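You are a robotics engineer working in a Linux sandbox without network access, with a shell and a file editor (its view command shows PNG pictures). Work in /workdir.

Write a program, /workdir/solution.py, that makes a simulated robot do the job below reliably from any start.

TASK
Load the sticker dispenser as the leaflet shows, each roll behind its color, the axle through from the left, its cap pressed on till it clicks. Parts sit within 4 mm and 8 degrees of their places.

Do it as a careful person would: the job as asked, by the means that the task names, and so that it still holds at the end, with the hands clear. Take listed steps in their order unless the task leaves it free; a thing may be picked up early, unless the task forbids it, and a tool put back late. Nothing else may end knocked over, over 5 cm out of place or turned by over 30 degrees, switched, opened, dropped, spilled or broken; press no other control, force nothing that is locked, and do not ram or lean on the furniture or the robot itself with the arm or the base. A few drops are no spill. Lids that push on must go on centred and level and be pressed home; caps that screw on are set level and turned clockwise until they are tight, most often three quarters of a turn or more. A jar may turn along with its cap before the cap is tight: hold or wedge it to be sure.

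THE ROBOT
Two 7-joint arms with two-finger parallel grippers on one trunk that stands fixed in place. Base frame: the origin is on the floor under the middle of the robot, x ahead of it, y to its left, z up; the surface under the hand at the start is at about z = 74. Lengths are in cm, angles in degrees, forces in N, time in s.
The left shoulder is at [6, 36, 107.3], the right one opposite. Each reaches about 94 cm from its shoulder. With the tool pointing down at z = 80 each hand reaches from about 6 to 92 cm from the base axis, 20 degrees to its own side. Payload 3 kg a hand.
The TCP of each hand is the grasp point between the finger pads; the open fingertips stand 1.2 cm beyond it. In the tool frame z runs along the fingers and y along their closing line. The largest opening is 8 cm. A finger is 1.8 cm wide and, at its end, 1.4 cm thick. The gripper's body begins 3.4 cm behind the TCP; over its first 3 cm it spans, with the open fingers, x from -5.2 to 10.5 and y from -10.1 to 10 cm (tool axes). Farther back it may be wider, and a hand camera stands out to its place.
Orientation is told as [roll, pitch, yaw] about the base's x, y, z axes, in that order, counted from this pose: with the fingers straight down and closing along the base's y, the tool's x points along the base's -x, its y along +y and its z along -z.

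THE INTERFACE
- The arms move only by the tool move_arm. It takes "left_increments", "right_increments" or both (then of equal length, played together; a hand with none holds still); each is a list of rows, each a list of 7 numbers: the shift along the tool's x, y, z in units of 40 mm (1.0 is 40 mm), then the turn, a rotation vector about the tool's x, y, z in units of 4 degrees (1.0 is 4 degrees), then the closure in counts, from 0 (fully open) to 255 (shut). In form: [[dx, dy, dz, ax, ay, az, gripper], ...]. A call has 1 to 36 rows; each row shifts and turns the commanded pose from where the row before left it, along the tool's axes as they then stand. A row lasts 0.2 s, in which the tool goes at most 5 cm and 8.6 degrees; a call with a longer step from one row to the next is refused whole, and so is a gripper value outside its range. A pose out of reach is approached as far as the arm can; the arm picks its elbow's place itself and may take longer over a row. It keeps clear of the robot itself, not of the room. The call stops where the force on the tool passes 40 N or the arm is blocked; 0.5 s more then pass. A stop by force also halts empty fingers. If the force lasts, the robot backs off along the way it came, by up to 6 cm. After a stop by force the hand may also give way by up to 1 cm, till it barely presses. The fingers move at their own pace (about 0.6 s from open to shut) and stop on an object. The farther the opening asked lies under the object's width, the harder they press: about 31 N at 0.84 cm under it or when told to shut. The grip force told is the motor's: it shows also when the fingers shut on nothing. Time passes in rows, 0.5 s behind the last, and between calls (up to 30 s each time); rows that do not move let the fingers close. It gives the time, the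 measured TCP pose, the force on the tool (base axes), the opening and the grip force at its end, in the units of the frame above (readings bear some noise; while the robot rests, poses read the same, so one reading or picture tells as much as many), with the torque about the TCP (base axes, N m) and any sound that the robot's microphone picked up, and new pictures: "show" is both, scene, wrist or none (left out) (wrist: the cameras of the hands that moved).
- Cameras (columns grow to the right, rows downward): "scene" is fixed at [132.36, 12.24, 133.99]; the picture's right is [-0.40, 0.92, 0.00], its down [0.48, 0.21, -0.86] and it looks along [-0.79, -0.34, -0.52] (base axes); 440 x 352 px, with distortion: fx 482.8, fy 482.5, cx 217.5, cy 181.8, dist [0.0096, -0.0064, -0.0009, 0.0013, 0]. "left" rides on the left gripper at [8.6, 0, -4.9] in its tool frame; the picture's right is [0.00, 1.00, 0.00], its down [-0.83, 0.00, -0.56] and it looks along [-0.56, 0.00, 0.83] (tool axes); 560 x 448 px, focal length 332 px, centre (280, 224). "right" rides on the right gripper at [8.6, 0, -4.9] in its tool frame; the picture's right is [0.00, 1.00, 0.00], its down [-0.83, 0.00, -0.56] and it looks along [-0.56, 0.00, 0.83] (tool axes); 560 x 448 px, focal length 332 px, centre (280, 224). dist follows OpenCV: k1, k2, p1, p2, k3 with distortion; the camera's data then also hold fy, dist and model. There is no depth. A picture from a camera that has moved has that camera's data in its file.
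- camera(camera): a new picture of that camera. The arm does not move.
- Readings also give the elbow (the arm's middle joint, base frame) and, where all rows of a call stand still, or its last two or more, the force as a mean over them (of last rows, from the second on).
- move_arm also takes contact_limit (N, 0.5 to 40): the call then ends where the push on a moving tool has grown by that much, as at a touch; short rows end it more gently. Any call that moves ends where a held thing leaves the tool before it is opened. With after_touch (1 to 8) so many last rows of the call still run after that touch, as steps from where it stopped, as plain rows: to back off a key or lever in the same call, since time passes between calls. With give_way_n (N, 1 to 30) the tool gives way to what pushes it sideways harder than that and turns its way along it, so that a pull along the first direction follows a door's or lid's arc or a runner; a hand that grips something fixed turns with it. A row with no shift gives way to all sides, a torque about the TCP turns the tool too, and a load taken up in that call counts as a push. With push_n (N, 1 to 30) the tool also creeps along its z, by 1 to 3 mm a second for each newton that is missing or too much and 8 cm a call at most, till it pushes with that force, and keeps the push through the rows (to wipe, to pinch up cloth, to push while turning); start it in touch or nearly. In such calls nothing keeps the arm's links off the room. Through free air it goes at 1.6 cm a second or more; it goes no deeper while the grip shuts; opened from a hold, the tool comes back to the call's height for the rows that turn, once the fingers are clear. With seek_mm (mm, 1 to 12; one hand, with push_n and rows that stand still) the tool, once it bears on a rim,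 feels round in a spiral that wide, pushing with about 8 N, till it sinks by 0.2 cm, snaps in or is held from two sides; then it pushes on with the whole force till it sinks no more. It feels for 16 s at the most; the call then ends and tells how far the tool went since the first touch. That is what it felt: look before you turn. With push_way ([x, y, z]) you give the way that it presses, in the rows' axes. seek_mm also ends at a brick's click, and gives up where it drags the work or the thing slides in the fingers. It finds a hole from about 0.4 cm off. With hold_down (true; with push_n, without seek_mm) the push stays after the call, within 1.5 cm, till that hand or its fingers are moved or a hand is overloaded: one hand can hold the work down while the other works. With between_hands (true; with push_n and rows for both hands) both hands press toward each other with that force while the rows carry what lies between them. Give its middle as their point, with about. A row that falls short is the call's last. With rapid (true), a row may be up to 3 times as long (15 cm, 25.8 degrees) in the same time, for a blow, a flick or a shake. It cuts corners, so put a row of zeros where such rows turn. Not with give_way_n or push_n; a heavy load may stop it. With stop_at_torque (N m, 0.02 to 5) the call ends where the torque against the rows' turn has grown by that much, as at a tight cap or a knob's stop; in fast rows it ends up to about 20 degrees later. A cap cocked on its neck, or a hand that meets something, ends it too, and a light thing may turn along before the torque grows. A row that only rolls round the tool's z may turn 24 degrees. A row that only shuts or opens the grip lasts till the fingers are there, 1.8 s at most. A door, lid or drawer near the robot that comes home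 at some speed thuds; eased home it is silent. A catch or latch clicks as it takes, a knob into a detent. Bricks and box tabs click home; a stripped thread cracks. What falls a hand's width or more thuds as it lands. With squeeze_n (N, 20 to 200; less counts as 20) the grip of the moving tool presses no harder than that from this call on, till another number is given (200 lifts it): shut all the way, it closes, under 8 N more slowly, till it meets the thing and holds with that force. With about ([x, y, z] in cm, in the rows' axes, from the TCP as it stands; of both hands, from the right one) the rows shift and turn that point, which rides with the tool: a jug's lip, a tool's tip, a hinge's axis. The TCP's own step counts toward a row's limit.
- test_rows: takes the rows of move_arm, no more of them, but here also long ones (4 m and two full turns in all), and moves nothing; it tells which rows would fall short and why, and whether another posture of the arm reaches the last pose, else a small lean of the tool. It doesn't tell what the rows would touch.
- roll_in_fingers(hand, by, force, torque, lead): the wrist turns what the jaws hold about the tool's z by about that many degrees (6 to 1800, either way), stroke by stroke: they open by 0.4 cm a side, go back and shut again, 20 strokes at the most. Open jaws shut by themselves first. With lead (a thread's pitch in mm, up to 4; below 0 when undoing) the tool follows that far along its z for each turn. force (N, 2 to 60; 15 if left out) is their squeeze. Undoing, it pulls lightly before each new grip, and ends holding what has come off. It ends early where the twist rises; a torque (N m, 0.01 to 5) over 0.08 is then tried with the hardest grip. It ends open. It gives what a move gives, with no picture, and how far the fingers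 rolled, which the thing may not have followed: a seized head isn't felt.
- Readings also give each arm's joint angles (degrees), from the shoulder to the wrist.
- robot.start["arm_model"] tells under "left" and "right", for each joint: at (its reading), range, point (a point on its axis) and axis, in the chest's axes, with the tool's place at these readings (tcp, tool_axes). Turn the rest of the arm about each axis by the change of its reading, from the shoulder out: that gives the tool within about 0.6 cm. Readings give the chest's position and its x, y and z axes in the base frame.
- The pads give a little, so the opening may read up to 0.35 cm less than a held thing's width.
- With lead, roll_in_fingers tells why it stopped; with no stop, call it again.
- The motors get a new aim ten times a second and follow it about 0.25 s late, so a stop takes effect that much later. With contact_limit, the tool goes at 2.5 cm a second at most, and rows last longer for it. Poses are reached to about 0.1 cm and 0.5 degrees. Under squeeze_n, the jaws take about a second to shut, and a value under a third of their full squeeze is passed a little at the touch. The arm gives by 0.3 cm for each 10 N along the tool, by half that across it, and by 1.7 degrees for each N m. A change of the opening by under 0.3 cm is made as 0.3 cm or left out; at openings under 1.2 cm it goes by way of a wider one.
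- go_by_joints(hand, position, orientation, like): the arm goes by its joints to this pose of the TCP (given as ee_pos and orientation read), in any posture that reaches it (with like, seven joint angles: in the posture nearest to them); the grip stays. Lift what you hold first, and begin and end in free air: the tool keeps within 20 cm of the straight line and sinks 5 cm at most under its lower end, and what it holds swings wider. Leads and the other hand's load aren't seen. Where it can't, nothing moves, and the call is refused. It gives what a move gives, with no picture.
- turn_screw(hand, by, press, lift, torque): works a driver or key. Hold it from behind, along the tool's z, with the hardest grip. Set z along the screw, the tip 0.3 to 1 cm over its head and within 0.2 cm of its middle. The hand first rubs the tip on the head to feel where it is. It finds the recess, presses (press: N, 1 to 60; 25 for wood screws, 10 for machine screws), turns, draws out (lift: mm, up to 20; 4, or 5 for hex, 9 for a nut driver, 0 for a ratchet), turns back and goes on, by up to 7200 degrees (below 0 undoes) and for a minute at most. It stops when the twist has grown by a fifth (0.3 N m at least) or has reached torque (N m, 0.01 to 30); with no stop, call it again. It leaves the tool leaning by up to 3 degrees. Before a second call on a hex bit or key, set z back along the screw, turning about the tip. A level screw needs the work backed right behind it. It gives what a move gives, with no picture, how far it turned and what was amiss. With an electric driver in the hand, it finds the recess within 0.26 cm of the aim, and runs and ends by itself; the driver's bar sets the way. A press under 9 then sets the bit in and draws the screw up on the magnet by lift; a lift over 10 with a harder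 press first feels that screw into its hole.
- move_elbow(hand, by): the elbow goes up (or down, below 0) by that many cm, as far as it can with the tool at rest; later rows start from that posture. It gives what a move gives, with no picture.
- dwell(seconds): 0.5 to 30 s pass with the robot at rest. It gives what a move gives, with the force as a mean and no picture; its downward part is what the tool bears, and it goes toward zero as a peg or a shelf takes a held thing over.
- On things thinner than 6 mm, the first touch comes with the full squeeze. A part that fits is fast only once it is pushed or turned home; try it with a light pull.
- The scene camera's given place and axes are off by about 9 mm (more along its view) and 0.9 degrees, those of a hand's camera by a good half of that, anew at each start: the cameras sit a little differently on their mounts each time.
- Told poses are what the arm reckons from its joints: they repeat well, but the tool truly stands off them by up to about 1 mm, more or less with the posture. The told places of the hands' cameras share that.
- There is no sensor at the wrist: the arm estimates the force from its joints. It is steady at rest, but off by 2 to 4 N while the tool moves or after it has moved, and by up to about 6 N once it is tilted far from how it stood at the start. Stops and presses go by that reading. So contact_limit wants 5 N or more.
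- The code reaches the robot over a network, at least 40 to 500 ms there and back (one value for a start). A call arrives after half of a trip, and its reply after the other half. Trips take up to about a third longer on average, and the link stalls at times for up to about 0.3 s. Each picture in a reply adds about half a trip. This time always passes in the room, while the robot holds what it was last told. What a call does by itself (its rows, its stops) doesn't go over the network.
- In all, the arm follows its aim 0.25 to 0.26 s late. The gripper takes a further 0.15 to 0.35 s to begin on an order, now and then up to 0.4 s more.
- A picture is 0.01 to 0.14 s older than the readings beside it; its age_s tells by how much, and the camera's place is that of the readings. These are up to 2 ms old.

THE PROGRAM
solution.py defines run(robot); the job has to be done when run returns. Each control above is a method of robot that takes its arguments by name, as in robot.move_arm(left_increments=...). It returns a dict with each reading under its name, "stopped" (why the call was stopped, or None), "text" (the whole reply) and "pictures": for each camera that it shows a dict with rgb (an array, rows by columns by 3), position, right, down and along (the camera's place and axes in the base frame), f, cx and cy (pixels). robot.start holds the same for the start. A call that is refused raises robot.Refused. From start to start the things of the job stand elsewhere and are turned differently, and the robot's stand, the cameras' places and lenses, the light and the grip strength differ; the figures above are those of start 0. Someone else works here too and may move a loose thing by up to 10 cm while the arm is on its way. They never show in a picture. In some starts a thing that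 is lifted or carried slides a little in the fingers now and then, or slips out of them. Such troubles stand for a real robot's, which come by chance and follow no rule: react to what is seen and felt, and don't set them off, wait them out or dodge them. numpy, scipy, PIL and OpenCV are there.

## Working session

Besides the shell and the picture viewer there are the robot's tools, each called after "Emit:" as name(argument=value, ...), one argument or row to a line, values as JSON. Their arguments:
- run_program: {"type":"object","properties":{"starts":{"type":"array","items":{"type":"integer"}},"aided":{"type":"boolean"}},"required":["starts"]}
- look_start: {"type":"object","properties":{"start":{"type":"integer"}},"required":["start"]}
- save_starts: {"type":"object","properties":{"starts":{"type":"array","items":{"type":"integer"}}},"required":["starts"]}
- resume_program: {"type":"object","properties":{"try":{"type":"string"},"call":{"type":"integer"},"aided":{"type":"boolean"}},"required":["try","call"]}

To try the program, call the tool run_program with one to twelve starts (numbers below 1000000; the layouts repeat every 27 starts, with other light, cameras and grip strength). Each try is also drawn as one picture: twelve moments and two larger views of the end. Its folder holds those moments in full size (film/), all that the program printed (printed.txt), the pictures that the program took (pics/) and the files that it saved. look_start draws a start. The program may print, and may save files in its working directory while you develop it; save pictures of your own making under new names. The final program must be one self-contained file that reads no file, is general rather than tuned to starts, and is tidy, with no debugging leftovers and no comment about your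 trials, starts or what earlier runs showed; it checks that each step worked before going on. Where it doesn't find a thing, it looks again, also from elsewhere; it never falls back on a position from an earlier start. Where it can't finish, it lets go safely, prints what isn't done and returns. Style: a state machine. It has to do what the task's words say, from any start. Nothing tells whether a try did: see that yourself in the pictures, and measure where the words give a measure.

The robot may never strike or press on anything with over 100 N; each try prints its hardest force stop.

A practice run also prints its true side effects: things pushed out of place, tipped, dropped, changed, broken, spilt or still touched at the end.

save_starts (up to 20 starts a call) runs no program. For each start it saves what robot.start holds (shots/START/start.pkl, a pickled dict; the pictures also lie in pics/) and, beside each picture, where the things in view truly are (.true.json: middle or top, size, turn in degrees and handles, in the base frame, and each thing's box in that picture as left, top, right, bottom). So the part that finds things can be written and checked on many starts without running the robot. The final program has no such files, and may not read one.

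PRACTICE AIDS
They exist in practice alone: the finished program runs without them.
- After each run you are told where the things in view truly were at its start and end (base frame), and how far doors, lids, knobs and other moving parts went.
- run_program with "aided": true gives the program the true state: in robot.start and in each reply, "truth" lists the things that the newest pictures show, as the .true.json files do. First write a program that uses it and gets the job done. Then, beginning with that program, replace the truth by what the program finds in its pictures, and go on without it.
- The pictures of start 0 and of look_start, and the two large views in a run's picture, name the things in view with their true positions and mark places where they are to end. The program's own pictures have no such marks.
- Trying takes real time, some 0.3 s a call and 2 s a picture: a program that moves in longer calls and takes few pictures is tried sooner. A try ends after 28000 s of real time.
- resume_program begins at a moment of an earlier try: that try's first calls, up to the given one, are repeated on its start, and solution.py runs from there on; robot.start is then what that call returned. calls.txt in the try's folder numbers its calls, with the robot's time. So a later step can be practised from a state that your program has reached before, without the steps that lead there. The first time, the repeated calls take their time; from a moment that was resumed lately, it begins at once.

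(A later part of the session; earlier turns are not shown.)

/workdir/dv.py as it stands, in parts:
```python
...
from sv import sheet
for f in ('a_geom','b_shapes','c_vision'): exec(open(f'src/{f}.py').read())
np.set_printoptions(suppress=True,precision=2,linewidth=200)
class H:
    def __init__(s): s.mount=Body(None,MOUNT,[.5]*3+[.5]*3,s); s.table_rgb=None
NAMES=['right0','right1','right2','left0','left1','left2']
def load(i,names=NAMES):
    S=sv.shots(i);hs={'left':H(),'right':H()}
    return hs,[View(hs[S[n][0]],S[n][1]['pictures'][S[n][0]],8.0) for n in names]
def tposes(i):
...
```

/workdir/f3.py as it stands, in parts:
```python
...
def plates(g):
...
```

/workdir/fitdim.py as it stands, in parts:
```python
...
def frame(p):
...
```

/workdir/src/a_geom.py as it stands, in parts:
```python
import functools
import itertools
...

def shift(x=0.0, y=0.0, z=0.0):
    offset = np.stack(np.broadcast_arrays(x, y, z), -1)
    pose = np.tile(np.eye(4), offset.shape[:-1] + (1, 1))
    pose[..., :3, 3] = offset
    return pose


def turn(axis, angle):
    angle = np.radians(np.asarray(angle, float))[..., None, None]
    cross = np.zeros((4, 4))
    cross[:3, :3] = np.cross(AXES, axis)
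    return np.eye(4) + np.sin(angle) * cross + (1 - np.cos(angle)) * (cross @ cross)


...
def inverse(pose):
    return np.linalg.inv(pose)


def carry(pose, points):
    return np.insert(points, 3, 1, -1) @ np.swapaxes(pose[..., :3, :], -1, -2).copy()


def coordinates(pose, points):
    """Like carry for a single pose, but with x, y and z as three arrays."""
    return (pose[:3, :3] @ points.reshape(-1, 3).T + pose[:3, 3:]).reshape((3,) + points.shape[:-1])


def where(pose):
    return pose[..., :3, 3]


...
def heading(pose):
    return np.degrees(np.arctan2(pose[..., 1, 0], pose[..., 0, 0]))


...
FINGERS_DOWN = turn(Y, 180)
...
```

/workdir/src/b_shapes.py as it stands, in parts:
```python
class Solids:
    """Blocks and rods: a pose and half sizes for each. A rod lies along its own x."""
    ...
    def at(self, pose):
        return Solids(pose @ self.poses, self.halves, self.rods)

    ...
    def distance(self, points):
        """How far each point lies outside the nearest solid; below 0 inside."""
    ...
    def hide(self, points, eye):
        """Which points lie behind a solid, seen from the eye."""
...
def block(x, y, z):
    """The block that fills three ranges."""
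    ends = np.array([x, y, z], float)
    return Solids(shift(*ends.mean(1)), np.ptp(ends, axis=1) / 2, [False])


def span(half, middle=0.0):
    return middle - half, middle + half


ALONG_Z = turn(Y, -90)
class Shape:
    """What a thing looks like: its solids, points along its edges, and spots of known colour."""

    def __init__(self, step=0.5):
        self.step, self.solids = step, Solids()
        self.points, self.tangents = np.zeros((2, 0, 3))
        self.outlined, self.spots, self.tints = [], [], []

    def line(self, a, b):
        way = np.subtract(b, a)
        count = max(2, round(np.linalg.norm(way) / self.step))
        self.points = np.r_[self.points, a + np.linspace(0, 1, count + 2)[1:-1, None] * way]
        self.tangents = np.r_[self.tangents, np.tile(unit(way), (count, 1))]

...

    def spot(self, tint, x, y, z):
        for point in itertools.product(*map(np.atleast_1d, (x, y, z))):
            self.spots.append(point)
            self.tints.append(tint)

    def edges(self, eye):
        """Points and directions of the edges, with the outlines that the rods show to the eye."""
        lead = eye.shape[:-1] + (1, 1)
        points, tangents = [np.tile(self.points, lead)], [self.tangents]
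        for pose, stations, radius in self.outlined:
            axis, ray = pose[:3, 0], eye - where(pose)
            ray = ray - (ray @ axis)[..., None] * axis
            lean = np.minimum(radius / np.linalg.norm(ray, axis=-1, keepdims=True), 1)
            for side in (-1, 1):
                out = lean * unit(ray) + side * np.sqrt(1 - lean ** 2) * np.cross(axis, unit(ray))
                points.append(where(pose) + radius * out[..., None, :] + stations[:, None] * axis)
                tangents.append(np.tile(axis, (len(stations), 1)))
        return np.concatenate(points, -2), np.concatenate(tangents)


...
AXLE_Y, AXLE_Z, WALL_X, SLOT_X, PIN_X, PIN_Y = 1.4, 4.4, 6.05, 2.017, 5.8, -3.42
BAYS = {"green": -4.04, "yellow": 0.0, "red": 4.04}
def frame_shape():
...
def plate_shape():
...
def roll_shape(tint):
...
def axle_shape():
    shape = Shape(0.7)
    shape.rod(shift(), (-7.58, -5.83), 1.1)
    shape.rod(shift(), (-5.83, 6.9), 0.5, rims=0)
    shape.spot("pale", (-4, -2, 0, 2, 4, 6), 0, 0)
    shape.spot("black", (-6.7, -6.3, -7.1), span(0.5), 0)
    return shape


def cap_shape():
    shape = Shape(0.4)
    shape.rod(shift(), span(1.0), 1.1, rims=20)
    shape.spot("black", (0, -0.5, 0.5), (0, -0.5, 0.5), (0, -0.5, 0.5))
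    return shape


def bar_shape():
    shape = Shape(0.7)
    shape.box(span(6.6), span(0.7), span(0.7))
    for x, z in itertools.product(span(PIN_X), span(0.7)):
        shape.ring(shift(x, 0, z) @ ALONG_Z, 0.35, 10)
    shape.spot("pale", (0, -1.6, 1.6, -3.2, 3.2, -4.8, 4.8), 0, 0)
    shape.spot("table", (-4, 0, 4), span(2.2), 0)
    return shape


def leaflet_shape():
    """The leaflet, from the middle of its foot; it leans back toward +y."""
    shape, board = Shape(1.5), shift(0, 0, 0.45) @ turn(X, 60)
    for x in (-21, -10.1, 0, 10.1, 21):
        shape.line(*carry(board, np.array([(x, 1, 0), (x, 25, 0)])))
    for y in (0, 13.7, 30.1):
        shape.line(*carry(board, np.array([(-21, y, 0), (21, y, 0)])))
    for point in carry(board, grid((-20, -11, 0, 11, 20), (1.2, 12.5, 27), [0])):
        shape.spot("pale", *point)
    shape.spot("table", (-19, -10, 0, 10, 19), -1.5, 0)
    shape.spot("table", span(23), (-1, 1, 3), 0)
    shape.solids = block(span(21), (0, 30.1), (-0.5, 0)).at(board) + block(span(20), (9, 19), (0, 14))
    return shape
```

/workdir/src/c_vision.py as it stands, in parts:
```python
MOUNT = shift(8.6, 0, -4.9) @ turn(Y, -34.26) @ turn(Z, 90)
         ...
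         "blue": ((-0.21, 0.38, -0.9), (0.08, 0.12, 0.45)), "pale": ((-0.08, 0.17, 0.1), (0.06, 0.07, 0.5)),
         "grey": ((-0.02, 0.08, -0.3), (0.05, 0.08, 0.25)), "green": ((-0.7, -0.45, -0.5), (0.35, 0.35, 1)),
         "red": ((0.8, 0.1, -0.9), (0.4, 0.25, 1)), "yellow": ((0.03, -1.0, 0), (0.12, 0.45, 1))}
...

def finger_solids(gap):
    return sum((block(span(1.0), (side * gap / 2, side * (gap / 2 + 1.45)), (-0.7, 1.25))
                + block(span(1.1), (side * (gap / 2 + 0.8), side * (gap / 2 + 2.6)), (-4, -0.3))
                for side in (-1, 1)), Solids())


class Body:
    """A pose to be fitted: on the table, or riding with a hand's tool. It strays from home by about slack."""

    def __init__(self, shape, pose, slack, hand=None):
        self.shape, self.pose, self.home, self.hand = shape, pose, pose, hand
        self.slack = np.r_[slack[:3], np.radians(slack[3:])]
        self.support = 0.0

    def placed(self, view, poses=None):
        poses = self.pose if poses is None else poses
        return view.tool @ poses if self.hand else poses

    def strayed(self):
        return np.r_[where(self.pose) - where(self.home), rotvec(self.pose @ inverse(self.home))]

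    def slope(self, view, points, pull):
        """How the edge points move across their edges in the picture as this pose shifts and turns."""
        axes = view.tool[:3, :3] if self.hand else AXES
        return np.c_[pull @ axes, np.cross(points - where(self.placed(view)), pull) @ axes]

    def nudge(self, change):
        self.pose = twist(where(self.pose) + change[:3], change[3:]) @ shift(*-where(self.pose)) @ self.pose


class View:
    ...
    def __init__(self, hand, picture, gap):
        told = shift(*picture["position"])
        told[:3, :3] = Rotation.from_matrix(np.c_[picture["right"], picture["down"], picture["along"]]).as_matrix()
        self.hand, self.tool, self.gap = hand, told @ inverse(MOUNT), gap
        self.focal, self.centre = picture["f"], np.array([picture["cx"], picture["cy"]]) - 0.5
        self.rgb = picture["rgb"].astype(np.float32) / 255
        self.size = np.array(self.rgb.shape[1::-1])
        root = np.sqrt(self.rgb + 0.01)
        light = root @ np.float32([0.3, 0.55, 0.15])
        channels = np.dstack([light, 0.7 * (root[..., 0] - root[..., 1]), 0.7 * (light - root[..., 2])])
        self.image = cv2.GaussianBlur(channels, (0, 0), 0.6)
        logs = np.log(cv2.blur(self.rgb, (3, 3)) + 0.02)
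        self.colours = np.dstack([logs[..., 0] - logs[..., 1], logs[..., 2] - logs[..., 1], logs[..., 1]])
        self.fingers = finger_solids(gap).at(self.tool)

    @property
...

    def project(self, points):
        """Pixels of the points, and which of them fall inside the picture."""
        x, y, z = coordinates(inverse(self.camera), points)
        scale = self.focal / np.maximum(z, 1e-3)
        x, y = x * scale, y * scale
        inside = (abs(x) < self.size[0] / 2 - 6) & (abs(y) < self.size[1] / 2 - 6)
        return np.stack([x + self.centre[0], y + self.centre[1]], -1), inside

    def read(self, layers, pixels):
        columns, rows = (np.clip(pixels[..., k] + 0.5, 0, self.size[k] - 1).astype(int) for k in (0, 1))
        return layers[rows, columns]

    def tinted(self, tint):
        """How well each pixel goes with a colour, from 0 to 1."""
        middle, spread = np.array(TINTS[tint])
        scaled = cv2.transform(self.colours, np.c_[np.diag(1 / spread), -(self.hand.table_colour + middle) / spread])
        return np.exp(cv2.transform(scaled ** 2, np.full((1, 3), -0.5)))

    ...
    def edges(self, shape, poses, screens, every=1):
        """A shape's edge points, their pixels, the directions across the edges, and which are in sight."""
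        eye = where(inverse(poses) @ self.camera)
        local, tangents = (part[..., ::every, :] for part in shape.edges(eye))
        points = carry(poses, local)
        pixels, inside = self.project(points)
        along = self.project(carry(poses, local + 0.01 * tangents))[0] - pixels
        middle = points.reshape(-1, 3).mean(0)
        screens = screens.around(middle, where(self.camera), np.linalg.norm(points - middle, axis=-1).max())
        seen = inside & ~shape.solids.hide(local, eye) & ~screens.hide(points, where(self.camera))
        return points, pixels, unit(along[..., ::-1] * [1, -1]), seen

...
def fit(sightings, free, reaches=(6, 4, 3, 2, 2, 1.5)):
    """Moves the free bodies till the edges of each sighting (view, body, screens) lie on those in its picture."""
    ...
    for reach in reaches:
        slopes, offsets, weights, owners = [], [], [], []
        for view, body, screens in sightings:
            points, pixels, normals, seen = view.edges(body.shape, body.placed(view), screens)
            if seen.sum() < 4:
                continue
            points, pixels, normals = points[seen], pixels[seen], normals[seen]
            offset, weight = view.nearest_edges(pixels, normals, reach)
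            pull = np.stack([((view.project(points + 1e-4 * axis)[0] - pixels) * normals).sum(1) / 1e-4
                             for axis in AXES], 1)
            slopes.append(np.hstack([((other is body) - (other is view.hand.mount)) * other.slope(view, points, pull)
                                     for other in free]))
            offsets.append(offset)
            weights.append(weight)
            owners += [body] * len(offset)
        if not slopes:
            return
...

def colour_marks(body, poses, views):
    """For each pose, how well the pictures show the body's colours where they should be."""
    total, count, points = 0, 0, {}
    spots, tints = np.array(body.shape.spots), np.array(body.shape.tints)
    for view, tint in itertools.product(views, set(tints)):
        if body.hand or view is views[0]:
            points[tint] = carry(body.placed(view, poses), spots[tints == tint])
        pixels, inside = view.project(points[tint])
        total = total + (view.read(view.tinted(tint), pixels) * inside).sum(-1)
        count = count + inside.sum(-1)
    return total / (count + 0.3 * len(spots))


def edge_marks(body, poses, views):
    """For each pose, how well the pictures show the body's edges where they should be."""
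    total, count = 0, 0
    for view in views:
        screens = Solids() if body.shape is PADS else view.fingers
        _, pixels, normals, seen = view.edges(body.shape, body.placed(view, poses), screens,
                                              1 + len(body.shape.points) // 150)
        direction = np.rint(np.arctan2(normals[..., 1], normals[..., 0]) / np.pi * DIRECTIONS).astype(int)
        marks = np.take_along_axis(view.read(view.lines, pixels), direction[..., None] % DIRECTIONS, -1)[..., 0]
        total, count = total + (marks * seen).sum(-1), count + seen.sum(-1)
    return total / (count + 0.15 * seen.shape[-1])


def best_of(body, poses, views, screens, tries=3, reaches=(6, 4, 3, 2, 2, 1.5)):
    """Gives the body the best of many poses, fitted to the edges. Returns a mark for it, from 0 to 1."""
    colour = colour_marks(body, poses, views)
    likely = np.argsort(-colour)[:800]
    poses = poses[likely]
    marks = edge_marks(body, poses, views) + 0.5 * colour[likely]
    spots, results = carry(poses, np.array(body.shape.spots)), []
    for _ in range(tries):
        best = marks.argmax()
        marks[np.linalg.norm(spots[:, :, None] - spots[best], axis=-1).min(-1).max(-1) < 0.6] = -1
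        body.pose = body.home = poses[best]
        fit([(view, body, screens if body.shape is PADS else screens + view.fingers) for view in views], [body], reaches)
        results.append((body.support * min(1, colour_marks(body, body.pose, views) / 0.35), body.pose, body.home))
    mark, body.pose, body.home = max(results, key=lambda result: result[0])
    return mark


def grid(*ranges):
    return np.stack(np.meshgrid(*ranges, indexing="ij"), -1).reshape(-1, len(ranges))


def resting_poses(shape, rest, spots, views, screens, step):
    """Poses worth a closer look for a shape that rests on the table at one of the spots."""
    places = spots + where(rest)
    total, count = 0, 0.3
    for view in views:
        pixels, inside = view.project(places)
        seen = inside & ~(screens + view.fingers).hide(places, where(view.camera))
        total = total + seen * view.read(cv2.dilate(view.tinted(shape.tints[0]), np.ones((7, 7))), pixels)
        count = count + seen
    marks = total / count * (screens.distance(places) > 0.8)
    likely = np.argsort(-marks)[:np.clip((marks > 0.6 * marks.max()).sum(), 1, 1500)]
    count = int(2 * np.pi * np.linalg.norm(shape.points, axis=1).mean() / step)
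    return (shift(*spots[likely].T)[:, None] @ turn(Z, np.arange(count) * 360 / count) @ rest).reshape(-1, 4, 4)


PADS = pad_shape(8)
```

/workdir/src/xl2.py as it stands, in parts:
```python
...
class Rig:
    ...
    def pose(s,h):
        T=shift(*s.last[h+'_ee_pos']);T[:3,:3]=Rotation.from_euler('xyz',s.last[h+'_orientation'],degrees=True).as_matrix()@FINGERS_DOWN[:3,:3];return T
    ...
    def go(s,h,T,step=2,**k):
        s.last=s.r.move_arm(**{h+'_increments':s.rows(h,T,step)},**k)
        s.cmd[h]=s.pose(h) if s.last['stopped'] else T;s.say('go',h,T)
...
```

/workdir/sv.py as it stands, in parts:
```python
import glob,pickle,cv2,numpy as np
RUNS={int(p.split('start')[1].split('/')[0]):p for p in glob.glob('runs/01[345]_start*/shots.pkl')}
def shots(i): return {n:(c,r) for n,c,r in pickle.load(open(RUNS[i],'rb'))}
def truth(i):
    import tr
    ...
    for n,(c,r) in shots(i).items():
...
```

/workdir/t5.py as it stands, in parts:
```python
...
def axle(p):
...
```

```bash
cd /workdir; python - <<'E'
s=open('src/c_vision.py').read()
a=s.index('def finger_solids');b=s.index('class Body')
s=s[:a]+'''def finger_blocks(gap):
    return sum((block(span(0.9), (side * gap / 2, side * (gap / 2 + 1.37)), (-0.75, 1.15))
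                + block(span(1.0), (side * (gap / 2 + 0.8), side * (gap / 2 + 2.5)), (-3.6, -0.9))
                for side in (-1, 1)), Solids())


'''+s[b:]
s=s.replace('''        self.fingers = finger_solids(gap).at(self.tool)
''','')
s=s.replace('''    def project(self, points):
        """Pixels of the points, and which of them fall inside the picture."""
        x, y, z = coordinates(inverse(self.camera), points)
        scale = self.focal / np.maximum(z, 1e-3)
        x, y = x * scale, y * scale
        inside = (abs(x) < self.size[0] / 2 - 6) & (abs(y) < self.size[1] / 2 - 6)
        return np.stack([x + self.centre[0], y + self.centre[1]], -1), inside
''','''    def project(self, points):
        x, y, z = coordinates(inverse(self.camera), points)
        scale = self.focal / np.maximum(z, 1e-3)
        return np.stack([x * scale + self.centre[0], y * scale + self.centre[1]], -1)

    @functools.cached_property
    def past_fingers(self):
        mask = self.whole.copy()
        fingers = finger_blocks(self.gap).at(self.tool)
        for corners in carry(fingers.poses, grid(*[span(1)] * 3) * (fingers.halves[:, None] + 0.05)):
            cv2.fillConvexPoly(mask, cv2.convexHull(self.project(corners).astype(np.int32)), 0)
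        return mask

    def shows(self, pixels, shape=None):
        """Which pixels lie inside the picture and, unless the shape is the pads', clear of the fingers."""
        return self.read(self.whole if shape is PADS else self.past_fingers, pixels) > 0
''')
s=s.replace('''        self.size = np.array(self.rgb.shape[1::-1])
''','''        self.size = np.array(self.rgb.shape[1::-1])
        self.whole = np.pad(np.ones(self.size[::-1] - 12, np.uint8), 6)
''')
s=s.replace('''        pixels, inside = self.project(points)
        along = self.project(carry(poses, local + 0.01 * tangents))[0] - pixels
''','''        pixels = self.project(points)
        along = self.project(carry(poses, local + 0.01 * tangents)) - pixels
''').replace("seen = inside & ~shape.solids.hide(local, eye)","seen = self.shows(pixels, shape) & ~shape.solids.hide(local, eye)")
s=s.replace("view.project(points + 1e-4 * axis)[0]","view.project(points + 1e-4 * axis)")
s=s.replace('''        pixels, inside = view.project(points[tint])
''','''        pixels = view.project(points[tint])
        inside = view.shows(pixels, body.shape)
''')
s=s.replace('''        screens = Solids() if body.shape is PADS else view.fingers
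        _, pixels, normals, seen = view.edges(body.shape, body.placed(view, poses), screens,
''','''        _, pixels, normals, seen = view.edges(body.shape, body.placed(view, poses), Solids(),
''')
s=s.replace('''        pixels, inside = view.project(places)
        seen = inside & ~(screens + view.fingers).hide(places, where(view.camera))
''','''        pixels = view.project(places)
        seen = view.shows(pixels) & ~screens.hide(places, where(view.camera))
''')
s=s.replace('''        fit([(view, body, screens if body.shape is PADS else screens + view.fingers) for view in views], [body], reaches)
        results.append((body.support * min(1, colour_marks(body, body.pose, views) / 0.35), body.pose, body.home))
''','''        fit([(view, body, screens) for view in views], [body], reaches)
        results.append((body.support * np.sqrt(colour_marks(body, body.pose, views)), body.pose, body.home))
''')
s=s.replace('''def grid(*ranges):
    return np.stack(np.meshgrid(*ranges, indexing="ij"), -1).reshape(-1, len(ranges))


''','')
s=s.replace('''"grey": ((-0.02''','''"metal": ((-0.07, 0.16, -0.1), (0.06, 0.09, 0.5)),
         "grey": ((-0.02''')
open('src/c_vision.py','w').write(s)
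s=open('src/a_geom.py').read()
s=s.replace('''def shift(''','''def grid(*ranges):
    return np.stack(np.meshgrid(*ranges, indexing="ij"), -1).reshape(-1, len(ranges))


def steps(reach, step):
    return np.arange(-round(reach / step), round(reach / step) + 1) * step


def shift(''',1)
open('src/a_geom.py','w').write(s)
s=open('src/b_shapes.py').read()
s=s.replace('shape.spot("pale", (-4, -2, 0, 2, 4, 6), 0, 0)','shape.spot("metal", (-4, -2, 0, 2, 4, 6), 0, 0)')
s=s.replace('''    shape.spot("pale", (0, -1.6, 1.6, -3.2, 3.2, -4.8, 4.8), 0, 0)
    shape.spot("table", (-4, 0, 4), span(2.2), 0)
''','''    shape.spot("metal", (0, -1.6, 1.6, -3.2, 3.2, -4.8, 4.8), 0, 0)
    shape.spot("table", (-4, 4), span(2.2), 0)
    shape.spot("table", span(8), 0, 0)
''').replace("ALONG_Z, 0.35, 10)","ALONG_Z, 0.33, 10)")
s+='''

def table_edge_shape():
    shape = Shape(1.2)
    shape.line((-30, 0, 0), (30, 0, 0))
    shape.spot("table", steps(25, 5), 1, 0)
    return shape
'''
open('src/b_shapes.py','w').write(s)
E
cat > src/d_bench.py <<'E'


ON_TABLE = (1.0, 1.0, 0.08, 0.15, 0.15, 10)
IN_FINGERS = (0.5, 0.04, 0.5, 0.4, 8, 0.4)
FOUND = 0.35

Grasp = collections.namedtuple("Grasp", "pose width opening cost")


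def pointing(x, y, z, yaw=0, tilt=0):
    """A tool pose. At yaw 0 its camera is on the -x side; tilt swings the fingers toward the camera's side."""
    return shift(x, y, z) @ turn(Z, yaw) @ turn(Y, tilt) @ FINGERS_DOWN


HALF_TURN = turn(Z, [0, 180])
SPINS = turn(X, np.arange(0, 360, 15))


class Thing(Body):
    """Something on the bench. rests: how it may stand on the table, the way that it is laid out first."""

    def __init__(self, name, shape, rests=(shift(),), likeness=shift()[None], grasps=()):
        super().__init__(shape, None, ON_TABLE)
        self.name, self.rests, self.likeness, self.grasps = name, rests, likeness.reshape(-1, 4, 4), grasps


class Part(Thing):
    """seat: its place in the dispenser. way: the offsets from there by which it comes in. play: opening to let go."""

    def __init__(self, name, shape, rests, likeness, grasps, seat, way, play):
        super().__init__(name, shape, rests, likeness, grasps)
        self.seat, self.way, self.play, self.seated = shift(*seat), shift(*np.transpose(way)), play, False


def frame_thing():
    by_cradle = [Grasp(pointing(0, AXLE_Y, 2.6, yaw, tilt), 4.86, 6.4, abs(tilt) / 10)
                 for yaw in (0, 180) for tilt in (0, -10, 10)]
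    by_ribs = [Grasp(pointing(0, AXLE_Y, 3.0, yaw, tilt), 5.04, 5.7, 1 + abs(tilt) / 10)
               for yaw in (-90, 90) for tilt in (0, -8, 8)]
    return Thing("frame", frame_shape(), grasps=by_cradle + by_ribs)


def plate_part(name, x):
    grasps = [Grasp(pointing(0, 0, 2.5, yaw, tilt), 7.0, 8, abs(tilt - 5) / 20)
              for yaw in (0, 180) for tilt in (5, -10, 20)]
    return Part(name, plate_shape(), [shift(0, 0, 4.3)], HALF_TURN, grasps,
                (x, AXLE_Y, 4.9), [(0, 0, 9), (0, 0, 2.3), (0, 0, 0)], 7.9)


def roll_part(tint):
    grasps = [Grasp(pointing(0, 0, 0.65, yaw), 5.55, 7.2, 0) for yaw in (0, 180)]
    return Part(tint + " roll", roll_shape(tint), [shift(0, 0, 3.7), shift(0, 0, 2.8), shift(0, 0, 1.25) @ ALONG_Z],
                HALF_TURN[:, None] @ SPINS, grasps, (BAYS[tint], AXLE_Y, 4.35), [(0, 0, 8), (0, 0, 0.42)], 6.6)


def axle_part():
    grasps = [Grasp(pointing(-7.05, 0, 0, 180, tilt), 2.15, 4, cost) for tilt, cost in ((9, 0), (16, 0.3))]
    return Part("axle", axle_shape(), [shift(0, 0, 2.28), shift(0, 0, 0.8) @ turn(Y, 2.7)], SPINS, grasps,
                (-0.22, AXLE_Y, AXLE_Z), [(0, 0, 10), (-15.5, 0, 7), (-15.5, 0, 0), (0, 0, 0)], 3.4)


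def cap_part():
    grasps = [Grasp(pointing(0.7, 0, 0, 0, 65), 2.15, 4, 0)]
    return Part("cap", cap_shape(), [shift(0, 0, 1) @ ALONG_Z, shift(0, 0, 1.1)], SPINS, grasps,
                (WALL_X + 1, AXLE_Y, AXLE_Z), [(2.5, 0, 7), (2.5, 0, 0), (0, 0, 0)], 3.4)


def bar_part():
    grasps = [Grasp(turn(Z, yaw) @ pointing(x, 0, 1.25, 0, tilt), 1.35, 3.4, cost)
              for yaw in (0, 180) for x, tilt, cost in ((0, 0, 0), (4, 10, 1), (4, 22, 1.2))]
    return Part("guide bar", bar_shape(), [shift(0, 0, 0.7)], HALF_TURN[:, None] @ turn(X, [0, 180]), grasps,
                (0, PIN_Y, 3.3), [(0, 0, 8), (0, 0, 2.1), (0, 0, 0.5)], 1.75)


class Bench:
    """What is known of the table and the things on it."""

    def __init__(self):
        self.level = 74.0
        self.frame, self.leaflet = frame_thing(), Thing("leaflet", leaflet_shape())
        self.plates = [plate_part("left plate", -SLOT_X), plate_part("right plate", SLOT_X)]
        self.rolls = [roll_part(tint) for tint in BAYS]
        self.axle, self.cap, self.bar = axle_part(), cap_part(), bar_part()
        self.parts = [*self.plates, *self.rolls, self.axle, self.cap, self.bar]
        self.things = [self.frame, self.leaflet, *self.rolls, self.axle, *self.plates, self.cap, self.bar]
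        self.holders = self.bounds = self.drops = Solids()

    @property
    def dispenser(self):
        return [self.frame] + [part for part in self.parts if part.seated]

    def solids(self, *left_out):
        for part in self.dispenser[1:]:
            part.pose = None if self.frame.pose is None else self.frame.pose @ part.seat
        return sum((thing.shape.solids.at(thing.pose) for thing in self.things
                    if thing.pose is not None and not thing.hand and thing not in left_out), self.holders)

    def obstacles(self, *left_out):
        return self.solids(*left_out) + self.bounds + block(span(200), span(200), (0, self.level))

    def on_table(self, middle, yaw):
        return shift(middle[0], middle[1], self.level) @ turn(Z, yaw)

    def search(self, thing, views, rests, middle=(65, -5), reach=50):
        """Looks for a thing in the pictures, within reach of a point of the table."""
        step = 1.0 if thing is self.leaflet else 0.6
        spots = grid(steps(reach, step), steps(reach, step), [0]) + [middle[0], middle[1], self.level]
        spots = spots[(self.bounds + self.drops).distance(spots) > 0]
        screens, results = self.solids(thing), []
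        for rest in rests:
            poses = resting_poses(thing.shape, rest, spots, views, screens, step)
            results.append((best_of(thing, poses, views, screens, tries=4), thing.pose, thing.home))
        mark, pose, thing.home = max(results, key=lambda result: result[0])
        thing.pose = pose if mark > FOUND else None
        return mark

    def track(self, thing, view):
        """Finds a thing anew near where it was. Tells whether it is there."""
        if thing.hand:
            tries = grid(steps(1.2, 0.15), steps(1.2, 0.15), steps(18, 3))
            poses = shift(tries[:, 0], 0, tries[:, 1]) @ turn(Y, tries[:, 2]) @ thing.pose
        else:
            tries = grid(steps(0.75, 0.25), steps(0.75, 0.25), steps(6, 2))
            poses = shift(*(where(thing.pose) + tries * [1, 1, 0]).T) @ turn(Z, tries[:, 2])
            poses = poses @ shift(*-where(thing.pose)) @ thing.pose
        held = view.hand.load
        screens = self.solids(thing)
        if held not in (None, thing):
            screens += held.shape.solids.at(held.placed(view))
        before = thing.pose, thing.home
        mark = best_of(thing, poses, [view], screens, tries=2, reaches=(7, 5, 3, 2, 2, 1.5))
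        if mark < FOUND:
            thing.pose, thing.home = before
        return mark

    def lay_out(self, views):
        """Works out the holders from the parts in them, and how far the job's share of the bench goes."""
        stand, tray = (np.mean([where(part.pose) for part in parts], 0) for parts in (self.plates, self.rolls))
        yaw = heading(self.axle.pose)
        yaw += 180 * round((heading(self.leaflet.pose) - yaw) / 180)
        row = self.on_table(where(self.axle.pose), yaw)
        cradle = block(span(5.5), span(1.5), (0, 0.5)) + block(span(4.5), span(1.0), (0, 1.7))
        rails = block(span(3.5), span(3.5), (0, 0.5)) + block(span(3), span(2.7), (0, 1.9))
        self.holders = (cradle.at(row) + rails.at(self.on_table(stand, yaw))
                        + block(span(9), span(3), (0, 1.96)).at(self.on_table(tray, yaw)))
        (stand_x, _, _), (tray_x, _, _), (_, back, _) = carry(inverse(row), np.array([stand, tray, where(self.leaflet.pose)]))
        onward = np.sign(stand_x - tray_x)
        self.bounds = (block(span(150), (back + 20, back + 60), (-80, 150))
                       + block((stand_x + 21 * onward, stand_x + 90 * onward), span(60), (-1, 30))).at(row)
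        edge = Thing("table edge", table_edge_shape())
        best_of(edge, row @ shift(0, np.arange(-45, -6, 0.2)), views, self.solids())
        front = where(inverse(row) @ edge.pose)[1]
        self.drops = (block(span(150), (front - 90, front), span(30))
                      + block((tray_x - 11 * onward, tray_x - 90 * onward), span(90), span(30))).at(row)
        self.row = row


def calibrate_on_fingers(hand, views):
    """Finds how a hand's camera really sits from where it sees the open fingers."""
    hand.table_colour = np.median([view.colours[::4, ::4] for view in views], axis=(0, 1, 2))
    pads = Body(PADS, shift(), (0.5, 0.5, 0.5, 0.01, 0.01, 0.01), hand)
    offsets = grid(steps(1.5, 0.08), steps(1.5, 0.08), steps(2.7, 0.15)) @ MOUNT[:3, :3].T
    mark = best_of(pads, shift(*offsets.T), views, Solids(), tries=1)
    hand.mount.pose = inverse(pads.pose) @ MOUNT
    return mark


def calibrate(bench, views, reaches):
    """Fits the cameras' mounts and the things found so far to all the pictures at once."""
    hands = {view.hand: Body(PADS, shift(), ON_TABLE, view.hand) for view in views}
    things = [thing for thing in bench.things if thing.pose is not None and thing is not bench.leaflet]
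    sightings = [(view, hands[view.hand], Solids()) for view in views if view.gap > 7.9]
    sightings += [(view, thing, bench.solids(thing)) for view in views for thing in things]
    for thing in things:
        thing.slack[2] = 0.5
    fit(sightings, [hand.mount for hand in hands] + things, reaches)
    for thing in things:
        thing.slack[2] = ON_TABLE[2]
    bench.level = np.median([where(thing.pose)[2] - where(thing.rests[0])[2] for thing in things])
    around = carry(bench.frame.pose, grid(steps(14, 1), steps(12, 1), [0]))
    for hand in hands:
        colours = []
        for view in views:
            pixels = view.project(around)
            bare = view.shows(pixels) & ~bench.solids().hide(around, where(view.camera)) & (view.hand is hand)
            colours.append(view.read(view.colours, pixels[bare]))
        hand.table_colour = np.median(np.concatenate(colours), 0)
E
sed -i 's/^import functools/import collections\nimport functools/' src/a_geom.py
sed -i "s/for f in ('a_geom','b_shapes','c_vision')/for f in ('a_geom','b_shapes','c_vision','d_bench')/; s/s.table_rgb=None/s.table_colour=None;s.load=None/" dv.py
cat > t8.py <<'E'
from dv import *
import sys
KEY=['frame','leaflet','green','yellow','red','axle','plate0','plate1','cap','bar']
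for i in map(int,sys.argv[1:]):
    t0=time.time();hs,V=load(i);T=tposes(i);B=Bench()
    mk=[calibrate_on_fingers(h,[v for v in V if v.hand is h]) for h in hs.values()]
    for t in B.things:
        if t is B.frame: t.slack[2]=.5
        mk.append(B.search(t,V,t.rests[:1]))
        if t is B.frame: calibrate(B,V,(10,8,6,4,3,2,2))
    calibrate(B,V,(3,2,2,1.5))
    P={k:t.pose if t.pose is not None else shift() for k,t in zip(KEY,B.things)}
    if np.linalg.norm(where(P['plate0'])-where(T['plate0']))>3: T['plate0'],T['plate1']=T['plate1'],T['plate0']
    B.lay_out(V)
    err=[np.linalg.norm((where(P[n])-where(T[n]))[:2]) for n in P]
    print(i,'mk',(100*np.array(mk)).astype(int),'err',(10*np.array(err)).round().astype(int),'lvl %.2f'%(B.level-T['frame'][2,3]),'edge %.1f'%(where(inverse(B.row)@B.drops.poses[0])[1]+45),'%.0f'%(time.time()-t0),flush=True)
    pickle.dump(({h:hs[h].mount.pose for h in hs},P,{h:hs[h].table_colour for h in hs},(B.level,B.holders,B.bounds,B.drops,B.row) if 0 else (B.level,*[vars(s) for s in (B.holders,B.bounds,B.drops)],B.row)),open(f'v/cal_{i}.pkl','wb'))
E
export OMP_NUM_THREADS=1; python t8.py $(seq 100 113) > v/o1 & python t8.py $(seq 114 126) > v/o2; wait; cat v/o1 v/o2 | sed 's/  */ /g' | cut -c1-140
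```

```text
100 mk [52 43 50 57 45 54 47 52 63 60 54 62] err [1 3 2 1 1 1 1 0 1 1] lvl -0.08 edge -18.3 16
101 mk [44 57 48 63 44 57 47 50 59 58 16 64] err [ 1 1 1 2 1 2 0 0 541 1] lvl -0.14 edge -18.5 14
102 mk [62 59 48 56 43 52 45 49 54 52 15 60] err [ 0 1 1 0 1 1 1 1 490 1] lvl -0.16 edge -18.4 14
103 mk [54 56 44 58 47 51 47 56 65 61 15 65] err [ 0 2 1 0 1 1 0 1 468 0] lvl -0.05 edge -18.3 13
104 mk [58 40 41 49 48 55 47 56 59 57 17 56] err [ 1 5 1 1 0 1 1 1 464 0] lvl -0.16 edge -18.2 15
105 mk [62 60 51 59 50 59 58 54 60 59 20 61] err [ 0 1 1 1 1 1 1 1 384 1] lvl -0.04 edge -18.5 14
106 mk [57 53 43 61 43 47 48 48 61 61 12 66] err [ 1 3 1 1 1 1 1 1 578 1] lvl -0.14 edge -18.2 14
107 mk [48 50 37 40 42 51 46 56 54 58 49 60] err [ 1 15 2 0 1 0 1 1 1 1] lvl -0.17 edge -18.4 13
108 mk [57 52 42 57 49 51 52 55 59 57 16 60] err [ 1 2 0 0 0 1 2 2 558 4] lvl -0.21 edge -18.3 14
109 mk [60 61 44 56 49 53 49 66 59 57 17 61] err [ 1 2 1 1 1 0 0 1 502 1] lvl -0.19 edge -18.2 15
110 mk [40 50 52 60 44 58 49 42 61 62 22 60] err [ 0 1 1 0 0 3 1 1 479 1] lvl -0.02 edge -18.6 15
111 mk [54 51 53 43 50 59 55 58 65 63 22 65] err [ 0 100 0 0 1 2 1 1 414 1] lvl -0.08 edge -18.5 15
112 mk [45 51 52 64 45 53 54 57 62 61 25 67] err [ 0 1 0 0 1 0 0 1 563 2] lvl -0.11 edge -18.3 13
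113 mk [50 44 40 60 43 50 45 48 56 62 13 62] err [ 0 2 1 1 1 2 1 1 538 0] lvl -0.11 edge -18.4 13
114 mk [54 56 43 53 49 61 56 49 64 63 14 61] err [ 1 102 2 1 1 3 1 1 522 1] lvl -0.08 edge -18.5 15
115 mk [61 58 42 64 53 61 56 59 65 66 17 61] err [ 1 2 0 1 1 2 1 1 476 1] lvl -0.02 edge -18.3 15
116 mk [46 54 39 62 50 59 53 62 61 60 23 68] err [ 1 1 1 2 2 1 2 1 361 2] lvl -0.05 edge -18.2 15
117 mk [63 44 45 49 47 51 49 56 64 62 9 67] err [ 1 5 1 0 0 0 1 0 481 2] lvl -0.26 edge -18.3 14
118 mk [51 53 36 63 46 47 45 52 58 54 17 63] err [ 0 2 1 0 0 1 1 1 390 0] lvl -0.11 edge -18.2 15
119 mk [41 45 41 45 41 44 39 57 53 61 16 58] err [ 0 5 1 1 1 385 2 2 641 0] lvl -0.13 edge -10.1 13
120 mk [64 44 38 49 46 51 54 57 65 64 15 59] err [ 2 2 1 1 2 2 1 1 613 1] lvl -0.15 edge -18.4 13
121 mk [57 45 42 59 47 52 49 55 63 59 19 68] err [ 0 1 0 0 0 0 1 1 496 1] lvl -0.11 edge -18.2 16
122 mk [44 36 43 48 50 59 51 50 63 64 17 68] err [ 1 4 1 1 1 1 0 0 441 1] lvl -0.00 edge -18.2 16
123 mk [51 57 48 58 48 55 54 60 62 62 22 60] err [ 1 1 1 0 0 1 1 1 526 1] lvl -0.07 edge -18.3 15
124 mk [53 45 42 53 41 53 45 49 62 62 22 60] err [ 1 3 1 0 0 1 1 1 513 1] lvl -0.14 edge -18.3 14
125 mk [52 49 39 64 43 54 53 58 64 65 18 67] err [ 1 2 1 1 1 1 1 2 553 1] lvl -0.04 edge -18.3 16
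126 mk [42 54 45 58 38 49 44 46 56 56 16 59] err [ 1 1 1 0 1 0 0 1 510 2] lvl -0.10 edge -18.4 15
```

```bash
cd /workdir; python - <<'E'
s=open('src/b_shapes.py').read()
s=s.replace('''        self.outlined, self.spots, self.tints = [], [], []
''','''        self.outlined, self.patches = [], []
''')
a=s.index('    def spot(');b=s.index('    def edges(')
s=s[:a]+'''    def patch(self, tint, x, y, z, pose=shift()):
        self.patches.append((tint, carry(pose, grid(*map(np.atleast_1d, (x, y, z))))))

    @property
    def radius(self):
        return np.linalg.norm(self.points, axis=1).mean()

'''+s[b:]
s=s.replace('shape.spot(','shape.patch(').replace('and spots of known colour','and patches of known colour')
s=s.replace('''    for point in carry(board, grid((-20, -11, 0, 11, 20), (1.2, 12.5, 27), [0])):
        shape.patch("pale", *point)
    shape.patch("table", (-19, -10, 0, 10, 19), -1.5, 0)
    shape.patch("table", span(23), (-1, 1, 3), 0)
''','''    for x in (0, -19.5, 19.5):
        shape.patch("pale", span(0.5, x), (1.5, 12.5), 0, board)
    shape.patch("table", steps(18, 9), -1.5, 0)
    for x in span(24):
        shape.patch("table", x, (1, 3, 5), 0)
''')
s=s.replace('''    shape.patch("black", (0, -0.5, 0.5), (0, -0.5, 0.5), (0, -0.5, 0.5))
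''','''    shape.patch("black", (0, -0.5, 0.5), span(0.5), span(0.5))
    shape.patch("table", 0, span(2), span(2))
''')
s=s.replace('''    shape.patch("table", (-10, 10), (-3, 3), 0)
    shape.patch("table", (-4, 4), (-7.5, 7.5), 0)
''','''    shape.patch("table", span(9), span(7), 0)
''')
s=s.replace("shape.patch(tint, span(1.2, x), -4.714, 1.18)","shape.patch(tint, span(1.35, x), span(0.3, -4.714), 1.18)")
s=s.replace('''    shape.patch("table", (-4, 4), span(2.2), 0)
    shape.patch("table", span(8), 0, 0)
''','''    shape.patch("table", (-7, 0, 7), span(2.2), 0)
''')
open('src/b_shapes.py','w').write(s)
s=open('src/c_vision.py').read()
s=s.replace('shape.spot(','shape.patch(')
a=s.index('def colour_marks');b=s.index('def edge_marks')
s=s[:a]+'''def colour_marks(body, poses, views):
    """For each pose, how well the pictures show the body's colours where they should be."""
    marks = []
    for tint, spots in body.shape.patches:
        if tint == "table" and body.hand:
            continue
        total, count, points = 0.1 * len(spots), 0.3 * len(spots), carry(poses, spots)
        for view in views:
            pixels = view.project(carry(view.tool, points) if body.hand else points)
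            shown = view.shows(pixels, body.shape)
            total = total + (view.read(view.tinted(tint), pixels) * shown).sum(-1)
            count = count + shown.sum(-1)
        marks.append(np.log(total / count))
    return np.exp(np.mean(marks, 0))


'''+s[b:]
s=s.replace("spots, results = carry(poses, np.array(body.shape.spots)), []","spots, results = carry(poses, np.vstack([spots for _, spots in body.shape.patches])), []")
s=s.replace(".min(-1).max(-1) < 0.6] = -1",".min(-1).max(-1) < 0.3 + body.shape.radius / 8] = -1")
s=s.replace("view.tinted(shape.tints[0])","view.tinted(shape.patches[0][0])").replace("np.linalg.norm(shape.points, axis=1).mean() / step","shape.radius / step")
open('src/c_vision.py','w').write(s)
s=open('t8.py').read()
s=s.replace("        mk.append(B.search","        if t is B.cap: B.lay_out(V)\n        mk.append(B.search").replace("    B.lay_out(V)\n    err","    err")
open('t8.py','w').write(s)
E
export OMP_NUM_THREADS=1; python t8.py $(seq 100 113) > v/o1 & python t8.py $(seq 114 126) > v/o2; wait; cat v/o1 v/o2 | sed 's/  */ /g' | cut -c1-140
```

```text
100 mk [53 44 49 59 46 56 48 52 64 60 57 62] err [1 3 2 1 1 1 1 0 1 1] lvl -0.08 edge -18.2 14
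101 mk [46 59 44 61 45 59 49 42 59 59 48 65] err [1 1 1 2 1 3 0 0 1 1] lvl -0.14 edge -18.7 13
102 mk [64 61 48 57 44 53 47 45 55 52 48 61] err [0 3 0 1 1 1 1 1 0 1] lvl -0.12 edge -18.1 13
103 mk [55 58 44 55 49 53 49 53 66 62 54 66] err [0 3 1 0 1 2 0 1 0 0] lvl -0.14 edge -18.5 13
104 mk [59 42 37 50 50 56 48 54 60 58 52 57] err [1 5 1 1 0 2 1 1 0 0] lvl -0.16 edge -18.4 13
105 mk [64 61 53 63 52 60 60 55 60 59 59 62] err [0 1 1 1 1 1 1 1 0 1] lvl -0.07 edge -18.4 13
106 mk [59 55 40 61 44 48 49 47 62 62 54 67] err [1 3 1 1 1 4 1 1 1 1] lvl -0.11 edge -18.6 13
107 mk [49 51 35 43 43 52 47 57 56 60 54 60] err [1 3 2 0 1 0 1 1 1 1] lvl -0.15 edge -18.4 10
108 mk [59 53 41 58 51 52 53 50 60 58 52 61] err [1 2 0 0 0 3 2 2 1 3] lvl -0.26 edge -18.5 11
109 mk [61 63 39 56 50 54 50 52 60 57 60 64] err [1 2 1 1 1 2 0 0 1 1] lvl -0.21 edge -18.1 14
110 mk [41 52 52 62 45 59 50 42 61 63 49 60] err [0 1 1 0 1 3 1 1 1 1] lvl -0.01 edge -18.6 14
111 mk [56 53 51 42 52 61 56 58 65 65 57 65] err [0 6 0 0 1 2 1 1 1 1] lvl -0.07 edge -18.4 10
112 mk [46 53 51 58 47 55 56 58 63 62 52 68] err [0 1 0 0 1 1 0 1 1 2] lvl -0.10 edge -18.3 10
113 mk [52 46 37 61 44 51 47 50 57 62 51 62] err [ 0 2 1 1 1 498 1 1 1 0] lvl -0.12 edge -15.8 12
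114 mk [56 58 39 50 51 62 57 43 65 65 52 63] err [1 4 1 1 1 4 1 1 1 1] lvl -0.07 edge -18.6 14
115 mk [63 60 41 65 54 63 57 60 66 67 58 62] err [1 2 0 1 1 2 1 1 1 1] lvl -0.01 edge -18.3 14
116 mk [47 56 38 63 52 60 54 45 62 60 61 69] err [1 2 1 2 2 3 2 1 2 2] lvl -0.06 edge -18.5 14
117 mk [65 45 44 54 48 52 50 57 65 63 57 68] err [ 1 10 1 0 1 0 0 0 1 2] lvl -0.23 edge -18.3 13
numpy/_core/fromnumeric.py:3860: RuntimeWarning: Mean of empty slice.
  return _methods._mean(a, axis=axis, dtype=dtype,
numpy/_core/_methods.py:144: RuntimeWarning: invalid value encountered in scalar divide
  ret = ret.dtype.type(ret / rcount)
Traceback (most recent call last):
  File "/workdir/t8.py", line 11, in <module>
    if t is B.frame: calibrate(B,V,(10,8,6,4,3,2,2))
                     ~~~~~~~~~^^^^^^^^^^^^^^^^^^^^^^
  File "<string>", line 180, in calibrate
  File "<string>", line 52, in carry
TypeError: 'NoneType' object is not subscriptable
```

```bash
cd /workdir; python - <<'E'
s=open('src/d_bench.py').read()
a=s.index('    def lay_out');b=s.index('def calibrate_on_fingers')
s=s[:a]+'''    def lay_out(self, views):
        """Works out the stand and the tray from the parts in them, and how far the job's share of the bench goes."""
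        stand, tray = (np.mean([where(part.pose) for part in parts], 0) for parts in (self.plates, self.rolls))
        yaw = heading(self.plates[0].pose)
        self.row = self.on_table(stand, yaw + 180 * round((heading(self.leaflet.pose) - yaw) / 180))
        self.holders = (block(span(3.5), span(3.5), (0, 0.5)) + block(span(3), span(2.7), (0, 1.9))).at(self.row)
        self.holders += block(span(9), span(3), (0, 1.96)).at(self.on_table(tray, yaw))
        (tray_x, _, _), (_, back, _) = carry(inverse(self.row), np.array([tray, where(self.leaflet.pose)]))
        onward = -np.sign(tray_x)
        wall = block(span(150), (back + 20, back + 60), (-80, 150))
        self.bounds = (wall + block((21 * onward, 90 * onward), span(60), (-1, 30))).at(self.row)
        edge = Thing("table edge", table_edge_shape())
        best_of(edge, self.row @ shift(tray_x / 2, np.arange(-45, -6, 0.2)), views, self.solids())
        front = where(inverse(self.row) @ edge.pose)[1]
        self.drops = (block(span(150), (front - 90, front), span(30))
                      + block((tray_x - 11 * onward, tray_x - 90 * onward), span(90), span(30))).at(self.row)

    def add_cradle(self):
        cradle = block(span(5.5), span(1.5), (0, 0.5)) + block(span(4.5), span(1.0), (0, 1.7))
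        self.holders += cradle.at(self.on_table(where(self.axle.pose), heading(self.axle.pose)))


'''+s[b:]
s=s.replace("*self.rolls, self.axle, *self.plates, self.cap, self.bar]","*self.rolls, *self.plates, self.axle, self.cap, self.bar]").replace("FOUND = 0.35","FOUND = 0.3")
open('src/d_bench.py','w').write(s)
s=open('t8.py').read()
s=s.replace("'axle','plate0','plate1'","'plate0','plate1','axle'").replace("if t is B.cap: B.lay_out(V)","if t is B.axle: B.lay_out(V)\n        if t is B.cap: B.add_cradle()")
s=s.replace("    print(i,'mk'","""    fk=[]
    if len(sys.argv)>5:
      for t in B.things[:1]+B.things[2:6]+B.things[7:]:
        keep=t.pose,B.holders;B.holders=B.holders+t.shape.solids.at(t.pose);fk.append(B.search(t,V,t.rests[:1]));t.pose,B.holders=keep
    print(i,'fk',(100*np.array(fk)).astype(int),'mk'""")
open('t8.py','w').write(s)
E
export OMP_NUM_THREADS=1; python t8.py $(seq 100 113) > v/o1 & python t8.py $(seq 114 126) > v/o2; wait; cat v/o1 v/o2 | sed 's/  */ /g' | cut -c1-140
```

```text
100 fk [ 5 13 15 20 18 19 8 24] mk [53 44 49 59 46 56 48 64 60 52 57 62] err [1 3 2 1 1 1 0 1 1 1] lvl -0.08 edge -18.9 20
101 fk [ 5 17 10 22 30 19 7 48] mk [46 59 44 61 45 59 49 59 59 42 48 65] err [1 1 1 2 1 0 0 3 1 1] lvl -0.14 edge -19.0 18
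102 fk [ 8 12 11 16 29 30 7 43] mk [64 61 48 57 44 53 47 55 52 45 48 61] err [0 3 0 1 1 1 1 1 0 1] lvl -0.12 edge -19.0 19
103 fk [ 9 17 15 13 22 15 7 25] mk [55 58 44 55 49 53 49 66 62 53 54 66] err [0 3 1 0 1 0 1 2 0 0] lvl -0.14 edge -18.9 18
104 fk [10 13 13 14 28 52 16 26] mk [59 42 37 50 50 56 48 60 58 54 52 57] err [1 5 1 1 0 1 1 2 0 0] lvl -0.16 edge -18.9 19
105 fk [ 9 14 13 15 25 32 4 32] mk [64 61 53 63 52 60 60 60 59 55 59 62] err [0 1 1 1 1 1 1 1 0 1] lvl -0.07 edge -19.0 18
106 fk [ 8 13 13 12 33 12 8 33] mk [59 55 40 61 44 48 49 62 62 47 54 67] err [1 3 1 1 1 1 1 4 1 1] lvl -0.11 edge -19.0 20
107 fk [ 8 15 15 18 17 38 6 29] mk [49 51 35 43 43 52 47 56 60 57 54 60] err [1 3 2 0 1 1 1 0 1 1] lvl -0.15 edge -19.0 17
108 fk [13 18 15 26 32 25 7 39] mk [59 53 41 58 51 52 53 60 58 50 52 61] err [1 2 0 0 0 2 2 3 1 3] lvl -0.26 edge -19.2 19
109 fk [ 4 16 14 16 36 25 6 32] mk [61 63 39 56 50 54 50 60 57 52 60 64] err [1 2 1 1 1 0 0 2 1 1] lvl -0.21 edge -18.8 18
110 fk [ 8 14 11 12 16 39 8 18] mk [41 52 52 62 45 59 50 61 63 42 49 60] err [0 1 1 0 1 1 1 3 1 1] lvl -0.01 edge -19.0 20
111 fk [10 16 15 15 22 36 11 39] mk [56 53 51 42 52 61 56 65 65 58 57 65] err [0 6 0 0 1 1 1 2 1 1] lvl -0.07 edge -19.0 18
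112 fk [ 8 15 16 14 28 14 9 33] mk [46 53 51 58 47 55 56 63 62 58 52 68] err [0 1 0 0 1 0 1 1 1 2] lvl -0.10 edge -19.0 17
113 fk [ 8 16 18 16 17 48 28 31] mk [52 46 37 61 44 51 47 57 62 50 51 62] err [ 0 2 1 1 1 1 1 498 1 0] lvl -0.12 edge -19.1 18
114 fk [ 5 15 13 21 46 38 11 31] mk [56 58 39 50 51 62 57 65 65 43 52 63] err [1 4 1 1 1 1 1 4 1 1] lvl -0.07 edge -18.9 18
115 fk [ 9 13 13 20 22 20 10 33] mk [63 60 41 65 54 63 57 66 67 60 58 62] err [1 2 0 1 1 1 1 2 1 1] lvl -0.01 edge -18.9 19
116 fk [ 9 18 17 17 18 38 10 30] mk [47 56 38 63 52 60 54 62 60 45 61 69] err [1 2 1 2 2 2 1 3 2 2] lvl -0.06 edge -18.9 19
117 fk [ 6 17 16 15 26 52 13 32] mk [65 45 44 54 48 52 50 65 63 57 57 68] err [ 1 10 1 0 1 1 0 0 1 2] lvl -0.23 edge -19.1 18
118 fk [ 8 10 11 11 28 43 37 28] mk [52 55 34 44 47 48 46 58 56 50 51 62] err [ 0 5 1 0 0 1 1 502 1 0] lvl -0.11 edge -18.9 19
119 fk [ 5 11 13 10 43 37 33 28] mk [42 47 37 46 43 44 40 54 62 54 46 59] err [ 0 5 1 1 1 1 2 393 1 0] lvl -0.13 edge -19.2 19
120 fk [ 5 17 17 16 32 57 6 32] mk [66 45 39 49 48 53 56 66 65 58 65 59] err [2 5 1 1 2 1 1 2 1 1] lvl -0.15 edge -19.0 19
121 fk [ 5 16 15 16 16 29 22 23] mk [59 47 40 57 49 53 51 64 60 56 50 69] err [0 2 0 0 0 1 1 0 0 1] lvl -0.10 edge -18.9 19
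122 fk [ 7 11 13 18 21 17 25 40] mk [45 37 40 47 51 60 52 65 65 50 59 68] err [1 4 1 1 1 0 0 1 0 1] lvl -0.00 edge -18.9 19
123 fk [11 17 18 18 21 41 8 42] mk [52 59 46 59 49 57 55 63 63 62 56 61] err [1 1 1 0 0 1 1 1 1 1] lvl -0.06 edge -19.0 19
124 fk [ 8 19 17 15 18 44 6 25] mk [55 46 39 48 42 54 46 63 63 49 54 62] err [1 3 1 0 0 1 1 2 1 1] lvl -0.14 edge -18.9 19
125 fk [ 4 12 13 15 27 27 9 19] mk [53 52 34 64 44 55 54 65 66 59 57 68] err [1 2 1 1 1 1 2 1 1 1] lvl -0.06 edge -19.0 18
126 fk [10 14 14 12 27 53 9 32] mk [43 56 43 57 39 50 45 58 57 45 50 60] err [0 1 1 0 1 0 1 2 0 2] lvl -0.09 edge -19.1 19
```

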